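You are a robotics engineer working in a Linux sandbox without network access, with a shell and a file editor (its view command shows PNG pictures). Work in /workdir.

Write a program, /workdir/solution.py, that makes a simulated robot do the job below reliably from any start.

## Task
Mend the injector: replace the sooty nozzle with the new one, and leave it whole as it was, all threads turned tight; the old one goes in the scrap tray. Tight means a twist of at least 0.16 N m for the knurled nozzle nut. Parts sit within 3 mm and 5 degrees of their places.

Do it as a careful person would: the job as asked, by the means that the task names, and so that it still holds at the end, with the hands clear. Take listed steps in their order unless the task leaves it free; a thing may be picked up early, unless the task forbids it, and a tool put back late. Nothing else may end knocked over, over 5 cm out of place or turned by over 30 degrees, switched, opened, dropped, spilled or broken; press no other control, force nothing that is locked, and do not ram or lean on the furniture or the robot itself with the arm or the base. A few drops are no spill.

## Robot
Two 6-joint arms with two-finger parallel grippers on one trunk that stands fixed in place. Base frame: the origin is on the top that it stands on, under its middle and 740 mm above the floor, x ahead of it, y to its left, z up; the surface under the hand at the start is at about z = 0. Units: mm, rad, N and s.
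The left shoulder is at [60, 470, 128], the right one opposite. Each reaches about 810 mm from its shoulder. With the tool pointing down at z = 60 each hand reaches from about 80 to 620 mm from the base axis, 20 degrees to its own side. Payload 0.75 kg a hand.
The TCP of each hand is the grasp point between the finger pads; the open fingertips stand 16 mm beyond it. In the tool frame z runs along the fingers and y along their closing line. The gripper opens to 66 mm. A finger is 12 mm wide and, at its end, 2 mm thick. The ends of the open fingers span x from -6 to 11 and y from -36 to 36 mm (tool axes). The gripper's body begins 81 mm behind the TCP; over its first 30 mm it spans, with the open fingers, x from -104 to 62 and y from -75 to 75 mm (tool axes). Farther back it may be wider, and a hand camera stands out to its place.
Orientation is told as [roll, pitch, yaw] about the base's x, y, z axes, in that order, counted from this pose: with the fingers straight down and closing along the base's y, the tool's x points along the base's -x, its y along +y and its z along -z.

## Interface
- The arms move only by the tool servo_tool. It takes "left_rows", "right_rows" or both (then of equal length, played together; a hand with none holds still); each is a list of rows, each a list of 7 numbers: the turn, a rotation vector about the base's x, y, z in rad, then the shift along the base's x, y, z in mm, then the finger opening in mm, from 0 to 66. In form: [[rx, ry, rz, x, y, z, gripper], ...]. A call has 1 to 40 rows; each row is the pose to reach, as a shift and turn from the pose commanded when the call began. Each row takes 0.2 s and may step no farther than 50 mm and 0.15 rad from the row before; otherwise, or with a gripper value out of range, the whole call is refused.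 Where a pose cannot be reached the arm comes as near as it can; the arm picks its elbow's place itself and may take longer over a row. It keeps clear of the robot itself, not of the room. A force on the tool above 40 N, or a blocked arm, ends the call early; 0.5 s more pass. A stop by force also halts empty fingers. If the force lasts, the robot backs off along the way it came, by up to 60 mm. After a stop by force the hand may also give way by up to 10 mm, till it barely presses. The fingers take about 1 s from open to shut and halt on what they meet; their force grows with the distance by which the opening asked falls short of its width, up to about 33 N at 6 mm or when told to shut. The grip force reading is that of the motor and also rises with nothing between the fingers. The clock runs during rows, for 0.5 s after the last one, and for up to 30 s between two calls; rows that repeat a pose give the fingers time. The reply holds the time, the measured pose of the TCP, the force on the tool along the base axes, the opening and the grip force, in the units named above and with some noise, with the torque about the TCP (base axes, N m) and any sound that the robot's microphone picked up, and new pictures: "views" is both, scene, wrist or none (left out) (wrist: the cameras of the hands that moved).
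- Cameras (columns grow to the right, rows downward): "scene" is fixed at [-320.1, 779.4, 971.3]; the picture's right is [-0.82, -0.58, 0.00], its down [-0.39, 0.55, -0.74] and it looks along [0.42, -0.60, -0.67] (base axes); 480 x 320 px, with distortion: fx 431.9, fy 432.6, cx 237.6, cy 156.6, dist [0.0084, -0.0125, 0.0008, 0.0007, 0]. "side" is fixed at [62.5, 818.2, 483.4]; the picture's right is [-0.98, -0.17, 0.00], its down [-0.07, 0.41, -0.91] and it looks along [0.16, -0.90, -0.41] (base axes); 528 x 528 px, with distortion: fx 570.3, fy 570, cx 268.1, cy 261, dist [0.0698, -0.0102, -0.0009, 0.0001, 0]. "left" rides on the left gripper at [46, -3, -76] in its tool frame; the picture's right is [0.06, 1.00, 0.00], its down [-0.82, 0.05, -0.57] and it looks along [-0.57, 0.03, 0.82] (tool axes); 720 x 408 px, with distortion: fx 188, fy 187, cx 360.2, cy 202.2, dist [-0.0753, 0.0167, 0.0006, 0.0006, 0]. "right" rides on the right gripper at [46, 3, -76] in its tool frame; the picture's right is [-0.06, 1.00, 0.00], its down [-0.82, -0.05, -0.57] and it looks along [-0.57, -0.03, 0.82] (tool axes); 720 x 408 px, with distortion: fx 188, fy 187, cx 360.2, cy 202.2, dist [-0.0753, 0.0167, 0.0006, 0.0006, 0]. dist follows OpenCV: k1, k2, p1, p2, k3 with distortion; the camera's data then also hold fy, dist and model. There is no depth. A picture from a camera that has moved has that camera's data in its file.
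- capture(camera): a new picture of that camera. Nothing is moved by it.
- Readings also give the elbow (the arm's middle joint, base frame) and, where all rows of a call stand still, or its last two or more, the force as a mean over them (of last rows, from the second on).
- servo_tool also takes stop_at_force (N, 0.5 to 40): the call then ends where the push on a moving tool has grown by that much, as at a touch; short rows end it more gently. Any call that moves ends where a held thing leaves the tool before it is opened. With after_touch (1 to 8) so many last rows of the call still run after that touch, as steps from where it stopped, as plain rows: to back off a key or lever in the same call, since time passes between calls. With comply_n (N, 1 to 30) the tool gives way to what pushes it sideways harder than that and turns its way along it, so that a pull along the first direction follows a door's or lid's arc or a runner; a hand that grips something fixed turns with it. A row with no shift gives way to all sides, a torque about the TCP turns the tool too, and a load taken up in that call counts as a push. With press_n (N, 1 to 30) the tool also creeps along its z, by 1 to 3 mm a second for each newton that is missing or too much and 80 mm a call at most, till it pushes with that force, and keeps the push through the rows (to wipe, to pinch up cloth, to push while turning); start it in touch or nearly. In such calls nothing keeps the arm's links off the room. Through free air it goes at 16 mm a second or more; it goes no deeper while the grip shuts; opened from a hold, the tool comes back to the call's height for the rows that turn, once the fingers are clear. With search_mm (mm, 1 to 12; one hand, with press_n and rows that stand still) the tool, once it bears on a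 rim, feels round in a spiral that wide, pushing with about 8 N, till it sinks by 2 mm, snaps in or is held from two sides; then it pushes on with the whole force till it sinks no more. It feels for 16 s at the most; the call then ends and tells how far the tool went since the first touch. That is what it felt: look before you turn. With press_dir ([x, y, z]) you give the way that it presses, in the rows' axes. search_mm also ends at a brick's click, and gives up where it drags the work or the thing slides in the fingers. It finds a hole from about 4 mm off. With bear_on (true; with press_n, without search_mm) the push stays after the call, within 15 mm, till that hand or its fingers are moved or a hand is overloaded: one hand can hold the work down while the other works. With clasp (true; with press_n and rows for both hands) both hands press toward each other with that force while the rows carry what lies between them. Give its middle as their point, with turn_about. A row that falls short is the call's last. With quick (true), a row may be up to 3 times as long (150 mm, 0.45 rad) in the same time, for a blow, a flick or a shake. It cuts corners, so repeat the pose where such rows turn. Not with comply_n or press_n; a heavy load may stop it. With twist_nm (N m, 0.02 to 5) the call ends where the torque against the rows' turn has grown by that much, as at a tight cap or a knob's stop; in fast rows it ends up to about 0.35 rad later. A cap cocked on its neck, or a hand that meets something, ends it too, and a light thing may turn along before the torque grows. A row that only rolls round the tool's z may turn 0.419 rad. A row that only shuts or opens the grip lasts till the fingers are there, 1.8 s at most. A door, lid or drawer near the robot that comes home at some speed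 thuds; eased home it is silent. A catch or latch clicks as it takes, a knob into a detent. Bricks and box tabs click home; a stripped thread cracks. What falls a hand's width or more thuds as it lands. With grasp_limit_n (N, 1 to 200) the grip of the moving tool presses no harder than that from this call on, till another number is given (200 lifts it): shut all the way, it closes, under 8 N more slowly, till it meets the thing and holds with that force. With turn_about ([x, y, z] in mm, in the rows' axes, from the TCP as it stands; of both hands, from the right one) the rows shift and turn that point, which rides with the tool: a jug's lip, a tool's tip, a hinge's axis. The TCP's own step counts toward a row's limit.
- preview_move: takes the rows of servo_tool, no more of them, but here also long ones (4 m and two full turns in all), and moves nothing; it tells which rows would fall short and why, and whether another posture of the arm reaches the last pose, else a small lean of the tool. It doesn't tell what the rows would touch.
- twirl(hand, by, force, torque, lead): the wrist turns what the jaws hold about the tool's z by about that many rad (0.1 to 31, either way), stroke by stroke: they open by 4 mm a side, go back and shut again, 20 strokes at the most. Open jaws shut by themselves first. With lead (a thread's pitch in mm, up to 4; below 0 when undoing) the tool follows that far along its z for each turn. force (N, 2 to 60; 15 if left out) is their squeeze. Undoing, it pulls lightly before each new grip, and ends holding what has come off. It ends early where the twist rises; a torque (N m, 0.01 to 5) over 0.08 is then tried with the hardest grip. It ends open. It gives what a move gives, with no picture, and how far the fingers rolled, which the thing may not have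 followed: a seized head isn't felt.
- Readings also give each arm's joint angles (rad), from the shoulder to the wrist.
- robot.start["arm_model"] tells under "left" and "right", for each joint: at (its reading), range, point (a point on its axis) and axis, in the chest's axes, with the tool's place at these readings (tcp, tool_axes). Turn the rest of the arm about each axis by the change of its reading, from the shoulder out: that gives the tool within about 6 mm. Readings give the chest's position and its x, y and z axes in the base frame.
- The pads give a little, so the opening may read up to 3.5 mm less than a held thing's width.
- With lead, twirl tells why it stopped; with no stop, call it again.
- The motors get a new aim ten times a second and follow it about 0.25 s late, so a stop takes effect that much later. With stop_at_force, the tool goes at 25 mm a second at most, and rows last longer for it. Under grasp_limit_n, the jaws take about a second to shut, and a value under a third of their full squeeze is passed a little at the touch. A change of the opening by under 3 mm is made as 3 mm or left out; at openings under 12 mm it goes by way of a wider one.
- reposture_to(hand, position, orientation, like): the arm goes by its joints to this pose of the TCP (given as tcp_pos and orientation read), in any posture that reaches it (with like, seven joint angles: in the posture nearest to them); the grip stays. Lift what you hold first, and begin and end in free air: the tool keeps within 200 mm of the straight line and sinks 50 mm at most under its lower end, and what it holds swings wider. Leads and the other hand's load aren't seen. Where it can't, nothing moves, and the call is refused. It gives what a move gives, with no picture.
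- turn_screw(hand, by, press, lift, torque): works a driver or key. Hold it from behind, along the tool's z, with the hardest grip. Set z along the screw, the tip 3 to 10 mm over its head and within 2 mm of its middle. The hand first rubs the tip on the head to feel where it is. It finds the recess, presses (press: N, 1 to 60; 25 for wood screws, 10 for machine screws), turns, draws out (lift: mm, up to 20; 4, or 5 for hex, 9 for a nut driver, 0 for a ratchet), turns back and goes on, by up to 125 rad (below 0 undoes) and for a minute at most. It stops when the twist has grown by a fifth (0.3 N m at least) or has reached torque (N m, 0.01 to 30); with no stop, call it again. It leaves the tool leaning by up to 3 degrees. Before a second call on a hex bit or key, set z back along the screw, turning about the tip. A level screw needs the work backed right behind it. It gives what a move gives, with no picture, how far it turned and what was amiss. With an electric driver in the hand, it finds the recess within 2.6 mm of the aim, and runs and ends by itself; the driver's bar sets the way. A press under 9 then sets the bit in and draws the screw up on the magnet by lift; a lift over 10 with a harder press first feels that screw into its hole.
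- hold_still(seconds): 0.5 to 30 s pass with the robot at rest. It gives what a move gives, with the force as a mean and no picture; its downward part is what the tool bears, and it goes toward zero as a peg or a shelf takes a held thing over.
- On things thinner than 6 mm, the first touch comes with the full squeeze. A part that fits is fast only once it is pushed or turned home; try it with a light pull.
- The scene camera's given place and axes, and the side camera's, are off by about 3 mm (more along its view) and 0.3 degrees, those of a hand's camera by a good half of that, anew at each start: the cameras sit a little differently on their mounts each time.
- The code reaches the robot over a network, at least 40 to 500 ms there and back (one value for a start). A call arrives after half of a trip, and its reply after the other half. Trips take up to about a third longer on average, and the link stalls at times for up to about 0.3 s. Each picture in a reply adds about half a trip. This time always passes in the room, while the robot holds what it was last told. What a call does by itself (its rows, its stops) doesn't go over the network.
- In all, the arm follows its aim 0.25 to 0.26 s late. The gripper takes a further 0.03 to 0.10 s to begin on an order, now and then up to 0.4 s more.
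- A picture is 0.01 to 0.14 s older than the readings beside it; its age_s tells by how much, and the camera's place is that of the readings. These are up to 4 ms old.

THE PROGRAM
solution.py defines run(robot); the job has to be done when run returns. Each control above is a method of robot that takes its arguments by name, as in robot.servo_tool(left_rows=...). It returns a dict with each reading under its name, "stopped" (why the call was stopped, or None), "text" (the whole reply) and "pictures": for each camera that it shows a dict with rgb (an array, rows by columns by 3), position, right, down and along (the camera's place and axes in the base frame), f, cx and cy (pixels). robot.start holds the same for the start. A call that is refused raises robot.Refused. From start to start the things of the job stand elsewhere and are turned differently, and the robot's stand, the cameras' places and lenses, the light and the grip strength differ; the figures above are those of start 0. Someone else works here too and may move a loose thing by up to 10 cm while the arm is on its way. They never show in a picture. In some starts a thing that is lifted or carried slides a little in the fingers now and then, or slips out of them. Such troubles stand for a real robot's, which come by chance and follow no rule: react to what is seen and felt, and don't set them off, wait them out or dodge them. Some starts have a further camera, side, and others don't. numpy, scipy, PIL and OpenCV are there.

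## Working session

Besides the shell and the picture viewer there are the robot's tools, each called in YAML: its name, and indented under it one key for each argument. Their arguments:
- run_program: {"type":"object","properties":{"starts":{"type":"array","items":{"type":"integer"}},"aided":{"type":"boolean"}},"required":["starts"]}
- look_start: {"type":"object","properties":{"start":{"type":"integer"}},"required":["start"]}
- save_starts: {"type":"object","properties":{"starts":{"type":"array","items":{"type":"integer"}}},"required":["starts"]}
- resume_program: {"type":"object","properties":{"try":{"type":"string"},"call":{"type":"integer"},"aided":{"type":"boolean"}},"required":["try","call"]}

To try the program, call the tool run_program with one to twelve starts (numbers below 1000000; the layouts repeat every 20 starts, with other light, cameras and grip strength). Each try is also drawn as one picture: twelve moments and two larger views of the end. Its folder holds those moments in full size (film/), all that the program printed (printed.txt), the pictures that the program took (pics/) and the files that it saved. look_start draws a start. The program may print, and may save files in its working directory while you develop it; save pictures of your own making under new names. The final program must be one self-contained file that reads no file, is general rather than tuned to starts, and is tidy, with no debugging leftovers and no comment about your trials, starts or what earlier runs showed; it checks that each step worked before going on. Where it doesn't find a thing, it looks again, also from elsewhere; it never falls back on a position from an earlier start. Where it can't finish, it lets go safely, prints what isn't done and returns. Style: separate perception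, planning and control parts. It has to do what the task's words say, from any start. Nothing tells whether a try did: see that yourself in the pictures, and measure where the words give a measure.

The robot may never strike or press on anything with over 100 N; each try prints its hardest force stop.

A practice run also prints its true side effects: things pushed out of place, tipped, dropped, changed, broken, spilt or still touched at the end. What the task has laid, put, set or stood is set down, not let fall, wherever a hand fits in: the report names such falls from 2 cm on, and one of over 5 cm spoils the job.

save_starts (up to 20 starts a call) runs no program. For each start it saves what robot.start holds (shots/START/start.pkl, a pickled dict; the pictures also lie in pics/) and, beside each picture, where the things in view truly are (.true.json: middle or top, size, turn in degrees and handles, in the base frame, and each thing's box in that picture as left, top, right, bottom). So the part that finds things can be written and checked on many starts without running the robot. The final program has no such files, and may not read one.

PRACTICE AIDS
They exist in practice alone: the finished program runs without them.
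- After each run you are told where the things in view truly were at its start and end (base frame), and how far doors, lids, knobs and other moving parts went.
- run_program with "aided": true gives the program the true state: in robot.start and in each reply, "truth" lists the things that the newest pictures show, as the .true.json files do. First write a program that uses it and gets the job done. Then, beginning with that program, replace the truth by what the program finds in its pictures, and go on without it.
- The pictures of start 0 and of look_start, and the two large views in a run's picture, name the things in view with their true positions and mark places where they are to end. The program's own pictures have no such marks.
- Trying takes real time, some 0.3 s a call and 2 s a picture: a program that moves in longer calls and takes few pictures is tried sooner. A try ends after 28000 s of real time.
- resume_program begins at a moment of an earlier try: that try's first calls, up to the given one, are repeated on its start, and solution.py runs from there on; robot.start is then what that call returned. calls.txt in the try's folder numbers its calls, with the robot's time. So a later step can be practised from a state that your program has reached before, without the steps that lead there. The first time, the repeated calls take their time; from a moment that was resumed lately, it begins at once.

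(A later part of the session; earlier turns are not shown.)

```bash
cd /workdir && cat src/40_survey.py src/50_chain.py src/60_plan.py
```

```text
# --------------------------------------------------------------------------
# Perception: finding things on the table
# --------------------------------------------------------------------------

CELL = 4.0
GRID = np.stack(np.meshgrid(np.arange(-120, 680, CELL), np.arange(-560, 560, CELL), indexing="ij"), -1)
SEARCH_CENTRE, SEARCH_SPAN = np.array([240.0, 0.0]), np.array([300.0, 420.0])


def cells(points):
    """The grid's row and column under each point."""
    index = np.round((np.asarray(points)[..., :2] - GRID[0, 0]) / CELL).astype(int)
    return tuple(np.moveaxis(np.clip(index, 0, np.array(GRID.shape[:2]) - 1), -1, 0))


def is_wood(colours):
    red, green, blue = np.moveaxis(colours + 0.01, -1, 0)
    return (red > 1.3 * blue) & (red > 1.12 * green) & (red < 1.62 * green) & (red > 0.2) & (blue < 0.8)


def is_blue(colours):
    return colours[..., 2] > 1.15 * colours[..., 0] + 0.02


def is_red(colours):
    red, green, blue = np.moveaxis(colours + 0.01, -1, 0)
    return (red > 1.65 * green) & (blue > 0.8 * green) & (red > 0.15)


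def top_down(view, height):
    """The picture laid on the grid at this height, and the cells that it sees."""
    points = np.dstack([GRID, np.full(GRID.shape[:2], height)])
    seen = view.sees(points.reshape(-1, 3)).reshape(GRID.shape[:2])
    return sample(cv2.GaussianBlur(view.image, (0, 0), 0.8), view.project(points)), seen


def match_rectangle(inside, outside, size):
    """The best match of a rectangle with maps of what speaks for its inside and its surroundings.

    Returns its pose and the score, which is 1 for a perfect match.
    """
    best_score, best_pose = -np.inf, None
    span = np.arange(-26, 27) * CELL
    offsets = np.stack([*np.meshgrid(span, span, indexing="ij"), np.zeros((len(span),) * 2)], -1)
    for yaw in np.arange(0, np.pi, np.pi / 36):
        beyond = (np.abs(offsets @ turn(UP * yaw))[..., :2] - np.array(size) / 2).max(-1)
        core = np.clip(0.5 - beyond / CELL, 0, 1)
        border = (beyond < 16) * (1 - core)
        scores = (cv2.filter2D(np.float32(inside), -1, core / core.sum(), borderType=cv2.BORDER_CONSTANT)
                  + cv2.filter2D(np.float32(outside), -1, border / border.sum(), borderType=cv2.BORDER_CONSTANT)) / 2
        cell = np.unravel_index(scores.argmax(), scores.shape)
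        if scores[cell] > best_score:
            best_score, best_pose = scores[cell], Pose(turn(UP * yaw), (*GRID[cell], 0))
    return best_pose, best_score


def find_vise(view):
    """The best fit of the vise to a blue plate with wood round it, or None."""
    colours, seen = top_down(view, 10)
    blue, wood = is_blue(colours) & seen, is_wood(colours) & seen
    guess, score = match_rectangle(2.0 * blue - wood, wood - 0.5 * (seen & ~wood), VISE_SIZE)
    if score < 0.55:
        return None
    doubt = spread([0.04, 0.04, 0.08], [6, 6, 5])
    fit = max((search(view, VISE + STACK, guess.nudged(np.r_[UP * yaw, 0, 0, 0]), doubt, 2) for yaw in (0, np.pi)),
              key=lambda fit: fit.merit)
    return fit if fit.support > 0.35 and fit.count > 60 else None


def find_tray(views):
    """The pose of the red tray, or None."""
    red, wood = np.zeros((2, *GRID.shape[:2]), bool)
    for view in views:
        colours, seen = top_down(view, 21)
        red |= is_red(colours) & seen
        wood |= is_wood(colours) & seen
    wood &= ~red
    pose, score = match_rectangle(red - 0.7 * wood, 0.5 * wood - red, TRAY_SIZE)
    return pose if score > 0.42 else None


def chart_table(views):
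    """The cells that show bare wood, and those that something large covers."""
    wood, other = np.zeros((2, *GRID.shape[:2]), bool)
    for view in views:
        colours, seen = top_down(view, 0)
        wood |= seen & is_wood(colours)
        other |= seen & ~is_wood(colours)
    covered = cv2.morphologyEx(np.uint8(other & ~wood), cv2.MORPH_OPEN, disc(8))
    covered = cv2.morphologyEx(covered, cv2.MORPH_CLOSE, disc(28)) > 0
    return wood & ~covered, covered


def disc(radius):
    size = 2 * int(round(radius / CELL)) + 1
    return cv2.getStructuringElement(cv2.MORPH_ELLIPSE, (size, size))


def bare_pixels(view, covered):
    """The pixels in which nothing that is known stands before the table."""
    height, width = view.free.shape
    pixels = np.stack(np.meshgrid(np.arange(1, width, 3), np.arange(1, height, 3)), -1)
    floor = view.on_level(pixels, 0)
    bare = view.sees(floor) & ~covered[cells(floor)] & (np.abs(floor[:, :2] - SEARCH_CENTRE) < SEARCH_SPAN).all(1)
    bare = cv2.resize(np.uint8(bare).reshape(pixels.shape[:2]), (width, height), interpolation=cv2.INTER_NEAREST)
    return cv2.erode(bare, np.ones((7, 7), np.uint8)) > 0


def find_spots(view, covered):
    """The middles of the small patches that stand out from the table, clearest first."""
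    bare = bare_pixels(view, covered)
    if bare.sum() < 500:
        return []
    smooth = np.sqrt(cv2.GaussianBlur(view.image, (0, 0), 0.8))
    share = cv2.GaussianBlur(np.float32(bare), (0, 0), 12)[..., None] + 1e-6
    filled = np.where(bare[..., None], smooth, cv2.GaussianBlur(smooth * bare[..., None], (0, 0), 12) / share)
    ground = cv2.medianBlur(np.uint8(np.clip(filled * 200, 0, 255)), 61).astype(np.float32) / 200
    tint = np.log((smooth + 0.05) / (ground + 0.05))
    relief = np.abs(cv2.Laplacian(cv2.GaussianBlur(smooth.mean(-1), (0, 0), 1.0), -1)) / (ground.mean(-1) + 0.05)
    strength = 2 * np.abs(tint[..., 2] - tint[..., 0]) + 0.3 * np.abs(tint.mean(-1)) + 4 * relief
    level = np.median(strength[bare])
    strength = cv2.GaussianBlur(strength * bare, (0, 0), 1.2)
    marked = cv2.morphologyEx(np.uint8(strength > 0.06 + 1.6 * level), cv2.MORPH_CLOSE, np.ones((5, 5), np.uint8))
    count, labels = cv2.connectedComponents(marked)
    spots = []
    for label in range(1, count):
        rows, columns = np.nonzero(labels == label)
        if len(rows) >= 20 and cv2.distanceTransform(np.uint8(labels == label), cv2.DIST_L2, 3).max() > 2:
            spots.append((float(strength[rows, columns].sum()), np.array([columns.mean(), rows.mean()])))
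    return [middle for _, middle in sorted(spots, key=lambda spot: -spot[0])]


def find_standing(view, part, covered):
    """Fits of the part, standing on the table, to the spots in the view, best first."""
    fits = []
    for middle in find_spots(view, covered)[:8]:
        guess = Pose(None, view.on_level(middle, part.height / 2)[0] * [1, 1, 0])
        fit = search(view, part.model, guess, spread(0.005, [5, 5, 1]), 2)
        if fit.count > 30 and fit.support > 0.3:
            fits.append(fit)
    return sorted(fits, key=lambda fit: -fit.support)


# --------------------------------------------------------------------------
# Planning: kinematics
# --------------------------------------------------------------------------

JOINTS = [0, 1, 3, 4, 5, 6]
REACH = 588.0  # of the wrist from the shoulder, short of a straight elbow


def tool_axes(yaw=0.0, lean=0.0):
    """The tool's axes with its fingers leant out toward the bearing that the yaw gives."""
    return turn(UP * yaw) @ turn([0, -lean, 0]) @ TOOL_DOWN


def yaw_of(pose):
    return float(np.arctan2(-pose.R[0, 1], pose.R[1, 1]))


class Chain:
    """The joints of one arm, from the robot's own description. Waist and roll count anticlockwise from above."""

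    def __init__(self, start, hand):
        model, chest = start["arm_model"][hand], np.array(start["chest position"], float)
        home, ranges, points, axes = (np.array(model[key], float)[JOINTS] for key in ("at", "range", "point", "axis"))
        self.signs = np.ones(6)
        self.signs[[0, 5]] = np.sign(axes[[0, 5], 2])
        self.home, self.ranges = home * self.signs, np.sort(ranges * self.signs[:, None])
        self.points, self.axes = points + chest, unit(axes) * self.signs[:, None]
        self.tool = Pose(Rotation.from_matrix(np.transpose(model["tool_axes"])).as_matrix(), model["tcp"] + chest)
        self.shoulder, self.wrist = self.points[1], self.tool.local(self.points[4])

    def bearing(self, point):
        return float(np.arctan2(point[1] - self.shoulder[1], point[0] - self.shoulder[0]))

    def posture(self, pose):
        """The joint angles with the elbow up that reach the pose with room to spare, or None."""
        wrist = pose.apply(self.wrist)
        if not 170 < np.linalg.norm(wrist - self.shoulder) < REACH:
            return None
        waist = self.bearing(wrist)
        angles = self.solve(pose, np.array([waist, 0.3, 1.2, 0, 1.6, wrap(yaw_of(pose) - waist)]))
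        if angles is None or abs(angles[3]) > 1.5 or angles[4] < 0.25:
            return None
        angles[5] = wrap(angles[5])
        return angles if np.abs(angles - np.clip(angles, *(self.ranges + [0.08, -0.08]).T)).max() == 0 else None

    def place(self, angles):
        """The tool's pose at these joint angles, and its motion for each joint's turn."""
        turns = Rotation.from_rotvec(self.axes * (angles - self.home)[:, None]).as_matrix()
        link, axes, points = Pose(), [], []
        for R, axis, point in zip(turns, self.axes, self.points):
            axes.append(link.R @ axis)
            points.append(link.apply(point))
            link = link @ Pose(R, point - R @ point)
        tool = link @ self.tool
        return tool, np.r_[np.transpose(axes), np.cross(axes, tool.p - np.array(points)).T]

    def solve(self, pose, angles):
        """The joint angles near the given ones that reach the pose, or None."""
        for _ in range(40):
            tool, jacobian = self.place(angles)
            miss = tool.motion_to(pose)
            if np.abs(miss * LEVER).max() < 0.005:
                return angles
            step = np.linalg.lstsq(jacobian * LEVER[:, None], miss * LEVER, rcond=1e-4)[0]
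            angles = angles + step * min(1, 0.3 / np.abs(step).max())
        return None


# --------------------------------------------------------------------------
# Planning: room, stances and routes
# --------------------------------------------------------------------------

PAD_Z = 10.0  # where along the tool's z the pads take hold
MARGINS = (0, 8, 16, 28)
LEANS = np.radians([0, 8, 15, 22, 30, 40])


def lattice(*ranges):
    return np.stack(np.meshgrid(*(np.linspace(*r) for r in ranges)), -1).reshape(-1, 3)


def hand_points(gap):
    """Points on the gripper's underside and flanks, in the tool frame."""
    finger = np.r_[lattice((-6, 11, 3), (0, 3, 2), (16, 16, 1)), lattice((-11, 13, 3), (0, 12, 2), (0, -8, 2)),
                   lattice((-22, 18, 4), (0, 25, 3), (-20, -32, 2)), lattice((-33, 32, 6), (0, 42, 4), (-45, -45, 1))]
    body = np.r_[lattice((-104, 62, 14), (-75, 75, 13), (-81, -81, 1)), lattice((30, 62, 3), (-25, 25, 4), (-70, -70, 1)),
                 lattice((-104, 62, 2), (-75, 75, 7), (-111, -140, 2)), lattice((-60, 60, 2), (-60, 60, 5), (-170, -240, 3))]
    return np.r_[at_opening(finger, gap, -1), at_opening(finger, gap, 1), body]


def part_points(part):
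    angles = midpoints(10) * 2 * np.pi
    rim = np.c_[np.cos(angles), np.sin(angles), 0 * angles] * part.radius
    return np.r_[rim, rim + UP * part.height]


def grasp_pose(part, pose, axes):
    """The tool's pose, with these axes, that grips the part at this pose."""
    return Pose(axes, pose.apply(UP * part.grip_height) - axes @ [part.pad_x, 0, PAD_Z])


class Bench:
    """What is known of the things on the table."""

    def __init__(self):
        self.parts = self.spacer, self.sooty, self.new, self.nut, self.sleeve = make_parts()
        self.vise = self.tray = None
        self.bare = self.covered = np.zeros(GRID.shape[:2], bool)

    def seat(self, part, rise=0.0):
        return self.vise.shifted(UP * (part.seat + rise))

    def on_injector(self, pose):
        return pose is not None and pose.p[2] > 60 and np.linalg.norm((pose.p - self.vise.p)[:2]) < 8

    def placed(self, but=None):
        return [part for part in self.parts if part.pose is not None and part is not but]

    def blockers(self, but=None):
        things = [(VISE, self.vise), (TRAY, self.tray)] + [(part.model, part.pose) for part in self.placed(but)]
        return [(model, pose) for model, pose in things if pose is not None]

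    def room(self, but=None, injector=True):
        """The free room over the table, without this part and, if asked, without the injector."""
        # What covers the table and is not known is taken to rise steeply, as a leaning card does.
        depth = cv2.distanceTransform(np.uint8(self.covered), cv2.DIST_L2, 3) * CELL
        heights = np.where(self.covered, np.minimum(3 * depth, 270), -100).astype(np.float32)
        floor = np.dstack([GRID, np.zeros(GRID.shape[:2])])

        def stand(inside, height):
            heights[inside] = np.maximum(heights[inside], height)

        def round_about(point, radius):
            return np.linalg.norm(GRID - point[:2], axis=-1) < radius + CELL / 2

        stand(round_about(np.zeros(2), 35), 900)
        if self.tray is not None:
            beyond = (np.abs(self.tray.local(floor)[..., :2]) - np.array(TRAY_SIZE) / 2).max(-1)
            stand(np.abs(beyond + 3) < 6, 25)
        if self.vise is not None:
            local = np.abs(self.vise.local(floor)[..., :2])
            stand((local < [43, 59]).all(-1), 15)
            stand((local < [31, 31]).all(-1), 42)
            stand((local < [38, 9]).all(-1), 62)
            if injector:
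                stand(round_about(self.vise.p, 13), 84)
        for part in self.placed(but):
            if injector or not self.on_injector(part.pose):
                top = part.pose.apply(part_points(part))[:, 2].max()
                for height in (0, part.height / 2, part.height):
                    stand(round_about(part.pose.apply(UP * height), part.radius), top)
        return Room(heights)


class Room:
    """A map of heights, grown by each of the margins."""

    def __init__(self, heights):
        self.layers = [cv2.dilate(heights, disc(margin)) + 0.6 * margin for margin in MARGINS]

    def crowding(self, points):
        """Nothing where all points keep the widest margin, and more for each margin that they break."""
        under = cells(points)
        shares = np.array([np.mean(points[..., 2] < np.maximum(layer[under], -1)) for layer in self.layers])
        return float((shares > 0) @ np.array([60, 25, 8, 2]) + 60 * shares.sum())


def best_yaw(chain, part, pose, lean, top, room):
    """The yaw that grips the part at this pose with most room, and reaches up to the top height, with its cost."""
    points, options = hand_points(part.width + 26), []
    for roll in np.arange(-2.6, 2.61, 0.2):
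        yaw = chain.bearing(pose.p) + roll
        grasp = grasp_pose(part, pose, tool_axes(yaw, lean))
        options.append((room.crowding(grasp.apply(points)) + 1.5 * abs(roll), yaw, grasp))
    for cost, yaw, grasp in sorted(options, key=lambda option: option[0]):
        raised = grasp.shifted(UP * max(top - grasp.p[2], 25))
        if chain.posture(grasp) is not None and chain.posture(raised) is not None:
            return cost, yaw
    return np.inf, None


def plan_stance(chain, bench, part, pose, lean):
    """The cost and the yaw of gripping or releasing the part at this pose with this lean."""
    on_injector = bench.on_injector(pose)
    top = part.entry + part.grip_height + PAD_Z + 8 if on_injector else part.height + 55
    return best_yaw(chain, part, pose, lean, top, bench.room(but=part, injector=not on_injector))


def plan_carry(arms, bench, part, start, end):
    """The arm, lean and first yaw that carry the part best; the first arm is preferred. None if there is none."""
    best_cost, best = 150, None
    for rank, arm in enumerate(arms):
        for lean in LEANS:
            cost = 12 * rank + 40 * lean + 60 * lean ** 2
            if cost < best_cost:
                first, yaw = plan_stance(arm.chain, bench, part, start, lean)
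                cost += first + plan_stance(arm.chain, bench, part, end, lean)[0]
            if cost < best_cost:
                best_cost, best = cost, (arm, lean, yaw)
    return best


def plan_rest(chains, bench, part):
    """A bare place near the vise where each of these arms can set the part down upright, or None."""
    room = bench.room(but=part)
    taken = np.uint8(~bench.bare | (room.layers[0] > 0))
    space = cv2.distanceTransform(1 - taken, cv2.DIST_L2, 5) * CELL
    options = []
    for radius in (115, 140, 170, 200):
        for angle in np.arange(0, 2 * np.pi, np.pi / 10):
            pose = Pose(None, bench.vise.p + radius * np.array([np.cos(angle), np.sin(angle), 0]))
            if space[cells(pose.p)] > 36:
                options.append((0.08 * radius + 0.3 * max(0, 75 - space[cells(pose.p)]), pose))
    best_cost, best = np.inf, None
    for cost, pose in sorted(options, key=lambda option: option[0]):
        if cost < best_cost:
            cost += sum(best_yaw(chain, part, pose, 0, 170, room)[0] for chain in chains)
        if cost < best_cost:
            best_cost, best = cost, pose
    return best


def highest_over(chain, pose, height):
    """The joint angles for the pose raised to this height, or as near to it as the arm reaches."""
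    for z in np.arange(max(height, pose.p[2]), pose.p[2] - 1, -8):
        angles = chain.posture(Pose(pose.R, [*pose.p[:2], z]))
        if angles is not None:
            return angles
    return None


def plan_route(chain, start, goal, points, room):
    """The lowest way up, over and down from the start to the goal that has room for the points.

    Returns the poses between which the joints move evenly.
    """
    best_cost, best = np.inf, None
    for height in np.arange(min(start.p[2], goal.p[2]), 340, 12):
        ends = [highest_over(chain, pose, height) for pose in (start, goal)]
        if ends[0] is not None and ends[1] is not None:
            way = [chain.place(angles)[0] for angles in np.linspace(*ends, 30)]
            cost = room.crowding(np.array([pose.apply(points) for pose in way])) + 0.12 * height
            if cost < best_cost:
                best_cost, best = cost, (way[0], way[-1])
        if 0.12 * height > best_cost:
            break
    return best
```

```bash
cd /workdir && cat src/70_arm.py
```

```text
# --------------------------------------------------------------------------
# Control: one arm
# --------------------------------------------------------------------------

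ROW_TIME = 0.2
MOST_ROWS = 40
OPEN = 66.0


class Trouble(Exception):
    """A step that cannot be done."""


class Slipped(Trouble):
    """A part is not in the fingers, or not where it was expected."""


class Play:
    """How far each joint's command must lead it before it moves, learnt as it moves.

    Its state is each joint's sag, half of its play from friction, and the error
    in the commanded pose as it is kept here (a turn in the tool's axes, a shift).
    """

    def __init__(self):
        half = np.array([2.5, 17, 6, 4, 3.5, 3]) * 1e-3
        self.state = np.r_[np.array([0, -8, -6, 0, -4, 0]) * 1e-3, half]
        self.covariance = np.diag(np.r_[np.full(6, 0.008), 0.2 * half, np.full(3, 0.003), np.full(3, 2.0)] ** 2)

    def lead(self, ways):
        return self.state[:6] + ways * self.state[6:]

    def least_lead(self):
        return np.clip(0, self.lead(-1), self.lead(1))

    def blur(self, travel):
        self.covariance += np.diag(np.r_[np.full(6, 0.0005 + 0.01 * travel), np.full(6, 0.0002), np.zeros(6)] ** 2)

    def lose_aim(self):
        self.covariance[12:], self.covariance[:, 12:] = 0, 0
        self.covariance[12:, 12:] = spread(0.012, 4)

    def learn(self, ways, leads, noise, aim, jacobian):
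        """Take in the leads that were found after a free move, and return the corrected aim."""
        in_base = np.eye(6)
        in_base[:3, :3] = aim.R
        effect = np.c_[np.eye(6), np.diag(ways), -np.linalg.pinv(jacobian, 1e-5) @ in_base]
        shared = self.covariance @ effect.T
        gain = shared @ np.linalg.inv(effect @ shared + np.diag(noise ** 2))
        step = gain @ (leads - self.lead(ways))
        self.covariance -= gain @ shared.T
        self.state += step[:12]
        self.state[6:] = np.clip(self.state[6:], 0.001, 0.04)
        return aim.nudged(in_base @ step[12:])


class Truing:
    """Where the tool truly is for given joint readings, learnt from pictures of the vise.

    Its state is an offset for each joint, a shift of the base, and a small
    local rest that fades as the hand moves away.
    """

    LOCAL = np.r_[np.ones(3) * 0.005, np.ones(3) * 0.7]

    def __init__(self, chain):
        self.chain = chain
        self.state = np.zeros(14)
        self.covariance = np.diag(np.r_[np.ones(6) * 0.03, 7, 7, self.LOCAL] ** 2)

    def _rest(self):
        return self.state[8:] + np.r_[0, 0, 0, self.state[6:8], 0]

    def pose(self, angles):
        return self.chain.place(angles + self.state[:6])[0].nudged(self._rest())

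    def angles(self, pose, near):
        angles = self.chain.solve(pose.nudged(-self._rest()), near + self.state[:6])
        return None if angles is None else angles - self.state[:6]

    def fade(self, distance):
        keep = np.r_[np.ones(8), np.full(6, np.exp(-(distance + 2) / 150))]
        self.state *= keep
        self.covariance = self.covariance * np.outer(keep, keep) + np.diag(np.r_[np.zeros(8), self.LOCAL ** 2] * (1 - keep ** 2))

    def _effect(self, angles, point):
        """How a fixed thing at this point seems to move for each part of the state."""
        tool, jacobian = self.chain.place(angles + self.state[:6])
        carry = np.eye(6)
        carry[3:, :3] = -skew(point - tool.p)
        return -carry @ np.c_[jacobian, np.eye(6)[:, 3:5], np.eye(6)]

    def doubt(self, angles, point):
        """The covariance of where a fixed thing at this point seems to be."""
        effect = self._effect(angles, point)
        return effect @ self.covariance @ effect.T

    def learn(self, angles, known, fit, doubt):
        """Take in the fit of a thing whose pose is known, made with this doubt."""
        gain = self.covariance @ self._effect(angles, known.p).T @ np.linalg.inv(doubt)
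        self.state += gain @ known.motion_to(fit.pose)
        self.covariance -= gain @ (doubt - fit.covariance) @ gain.T


class Arm:
    """One arm with its gripper and camera. Poses are true ones, not the motors' readings."""

    def __init__(self, robot, hand):
        self.robot, self.hand = robot, hand
        self.chain = Chain(robot.start, hand)
        self.truing, self.play = Truing(self.chain), Play()
        self.reading, self.grip, self.trued = None, OPEN, False
        self.load = self.hold = None  # the part in the fingers, and its pose in the tool frame
        self._take(robot.start)
        self.lose_aim()
        self.mount = self.reading.inverse() @ View.given_pose(robot.start["pictures"][hand])
        self.mount_doubt = spread(0.004, 2.5)

    def _take(self, reply):
        self.reply = reply
        reading = Pose(Rotation.from_euler("xyz", reply[self.hand + "_orientation"]).as_matrix() @ TOOL_DOWN,
                       reply[self.hand + "_tcp_pos"])
        if self.reading is not None:
            self.truing.fade(np.linalg.norm(self.reading.motion_to(reading) * LEVER))
        coarse = np.array(reply[self.hand + "_joint angles"], float)[JOINTS] * self.chain.signs
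        fine = self.chain.solve(reading, coarse)
        self.reading, self.angles = reading, coarse if fine is None else fine
        self.gap = reply[self.hand + "_finger_gap"]
        return reply

    @property
    def pose(self):
        return self.truing.pose(self.angles)

    @property
    def load_pose(self):
        return self.pose @ self.hold

    @property
    def twist(self):
        """The torque on the tool, anticlockwise from above."""
        return float(-self.reading.axis @ self.reply[self.hand + "_torque"])

    def _leads(self):
        aimed = self.chain.solve(self.aim, self.angles)
        return self.play.lead(np.zeros(6)) if aimed is None else aimed - self.angles

    def _send(self, aims, **options):
        for first in range(0, len(aims), MOST_ROWS):
            batch = aims[first:first + MOST_ROWS]
            rows = [[*map(float, self.aim.motion_to(aim)), float(self.grip)] for aim in batch]
            reply = self._take(self.robot.servo_tool(**{self.hand + "_rows": rows}, **options))
            self.aim = batch[-1]
            if reply["stopped"]:
                self.lose_aim()
                break
        if self.load is not None and self.gap < self.load.width - 5:
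            part, self.load = self.load, None
            raise Slipped(f"the {part.name} left the fingers")
        return reply

    def lose_aim(self):
        """A call that is stopped leaves the measured pose as the commanded one."""
        self.aim = self.chain.place(self.angles + self.play.least_lead())[0]
        self.play.lose_aim()

    def _learn(self, ways, noise, travel):
        self.play.blur(travel)
        self.aim = self.play.learn(ways, self._leads(), noise, self.aim, self.chain.place(self.angles)[1])

    def _drive(self, path, learn=True):
        """Run through these joint angles, one a row, taking up the play of each joint that turns round."""
        start = angles = self.angles
        leads, ways, aims = self._leads(), np.zeros(6), []
        for k, goal in enumerate(path):
            ahead = path[min(k + 2, len(path) - 1)] - angles
            moving = np.abs(ahead) > 0.0007
            ways = np.where(moving, np.sign(ahead), ways)
            leads = np.where(moving, self.play.lead(ways), leads)
            if k == 0 and len(path) > 1:
                aims.append(self.chain.place(angles + leads)[0])
            angles = np.where(moving, goal, angles)
            aims.append(self.chain.place(angles + leads)[0])
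        reply = self._send(split_rows(self.aim, aims) + aims[-1:])
        if learn and not reply["stopped"]:
            self._learn(ways, np.where(ways, 0.0025, 1), np.abs(self.angles - start)[:5].max())
        return not reply["stopped"]

    def _angles_for(self, pose, near):
        angles = self.truing.angles(pose, near)
        if angles is None:
            raise Trouble(f"the {self.hand} hand cannot reach {np.round(pose.p)}")
        return angles

    def move(self, target, speed=100.0):
        """Go straight to the pose."""
        start = self.pose
        motion = start.motion_to(target)
        path = [self.angles]
        for share in easing(motion, speed):
            path.append(self._angles_for(start.nudged(share * motion), path[-1]))
        if not self._drive(path[1:]):
            raise Trouble(f"the {self.hand} hand met something")

    def swing(self, target, speed=160.0):
        """Go to the pose with all joints moving evenly."""
        posture = self.chain.posture(target)
        goal = self._angles_for(target, self.angles if posture is None else posture)
        motion = self.pose.motion_to(target)
        motion[:3] = UP * np.abs(goal - self.angles).max()
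        if not self._drive([self.angles + share * (goal - self.angles) for share in easing(motion, speed)]):
            raise Trouble(f"the {self.hand} hand met something")

    def travel(self, target, room):
        """Go to the pose over whatever stands in the way."""
        points = hand_points(max(self.gap, self.grip))
        if self.load is not None:
            points = np.r_[points, self.hold.apply(part_points(self.load))]
        route = plan_route(self.chain, self.pose, target, points, room)
        if route is None:
            raise Trouble(f"the {self.hand} hand has no way to {np.round(target.p)}")
        if route[0].p[2] > self.pose.p[2] + 3:
            self.move(route[0])
        self.swing(route[1])
        if route[1].p[2] > target.p[2] + 1:
            self.move(target)

    def _miss(self, target, point):
        """How far a point that rides with the tool is from its place at the target, with the joints' effect on it."""
        pose, jacobian = self.pose, self.chain.place(self.angles + self.truing.state[:6])[1]
        jacobian[3:] -= skew(pose.R @ point) @ jacobian[:3]
        return np.r_[pose.motion_to(target)[:3], target.apply(point) - pose.apply(point)], jacobian

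    def _correct(self, miss, jacobian, weights, learn=True):
        """One small step against the miss. What is too fine for the large joints is left to the wrist."""
        miss, jacobian = miss * weights, jacobian * weights[:, None]
        step = np.linalg.lstsq(jacobian, miss, rcond=None)[0]
        used = np.abs(step) > [0.0012, 0.004, 0.004, 0.004, 0, 0.01]
        step[:] = 0
        step[used] = np.linalg.lstsq(jacobian[:, used], miss, rcond=None)[0]
        self._drive([self.angles + step], learn)

    def settle(self, target, point=(0, 0, PAD_Z), tolerance=0.7, height_weight=0.35):
        """Correct the pose till the point is within the tolerance of its place."""
        weights = np.array([40, 40, 10, 1, 1, height_weight])
        for _ in range(10):
            miss, jacobian = self._miss(target, point)
            if np.linalg.norm(miss * weights) < tolerance:
                break
            self._correct(miss, jacobian, weights)

    def slide(self, target, point, step):
        """Go up or down to the pose in steps that keep the point in line. False if something stops the hand."""
        weights, stalls = np.array([60, 60, 10, 1, 1, 1]), 0
        way = np.sign(self._miss(target, point)[0][5])
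        for _ in range(60):
            miss, jacobian = self._miss(target, point)
            left = way * miss[5]
            if left < 1:
                return True
            miss[5] = way * (min(step, left + 1) if stalls == 0 else 3 + 2.5 * (stalls - 1))
            self._correct(miss, jacobian, weights, learn=False)
            stalls = stalls + 1 if left - way * self._miss(target, point)[0][5] < 0.6 else 0
            if stalls == 4:
                break
        return False

    def roll(self, angle, rise=0.0, rate=0.4, learn=False, **options):
        """Turn the wrist by the angle with the other joints at ease. False if the call was stopped."""
        raised = self._angles_for(self.pose.shifted(UP * rise), self.angles)
        start = self.angles + self.play.lead(np.zeros(6))
        change = raised - self.angles + np.eye(6)[5] * angle
        count = int(abs(angle) / rate) + 1
        aims = [self.chain.place(start + change * k / count)[0] for k in range(count + 1)]
        reply = self._send(split_rows(self.aim, aims[:1]) + aims[1:] + aims[-1:], **options)
        if learn and not reply["stopped"]:
            self._learn(np.eye(6)[5] * np.sign(angle), self.play.state[6:], 0)
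        return not reply["stopped"]

    def stay(self):
        self._send([self.aim])

        self.grip = min(opening, OPEN)
        self._send([self.aim] * 2)

    def let_go(self, opening):
        self.roll(0)
        self.load = None
        self.set_grip(opening)

    def look(self):
        return self.view_of(self.robot.capture(camera=self.hand)["pictures"][self.hand])

    def view_of(self, picture):
        view = View(picture, self.pose @ self.mount)
        mask_fingers(view, self.pose, self.gap)
        return view

    def true_mount(self, view):
        """Learn how the camera sits on the hand from where the empty fingers show."""
        own = copy.copy(view)
        own.pose, own.free, own.blockers = self.mount, np.ones_like(view.free), []
        fit = search(own, fingers(self.gap), Pose(), self.mount_doubt, 2)
        if fit.support > 0.5:
            self.mount = fit.pose.inverse() @ self.mount
            self.mount_doubt = fit.covariance + spread(0.0002, 0.03)
            view.pose = self.pose @ self.mount

    def true_on(self, view, model, known):
        """Learn where the hand truly is from a thing of known pose, and move the view there."""
        doubt = self.truing.doubt(self.angles, known.p)
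        fit = search(view, model, known, doubt)
        if fit.support < 0.5 or fit.count < 40:
            return False
        self.truing.learn(self.angles, known, fit, doubt)
        view.pose = self.pose @ self.mount
        return True


def easing(motion, speed):
    """The shares of a motion, one a row, that ease in and out at this speed."""
    length = max(np.linalg.norm(motion[3:]), 250 * np.linalg.norm(motion[:3]))
    count = int(1.25 * length / (speed * ROW_TIME)) + 1
    steps = np.arange(1, count + 1) / count
    return steps - np.sin(2 * np.pi * steps) / (8 * np.pi)


def split_rows(start, aims):
    """The aims with others put between them where a step would be too long for a row."""
    rows = []
    for aim in aims:
        motion = start.motion_to(aim)
        count = int(max(np.linalg.norm(motion[:3]) / 0.145, np.linalg.norm(motion[3:]) / 48)) + 1
        rows += [start.nudged(motion * k / count) for k in range(1, count + 1)]
        start = aim
    return rows
```

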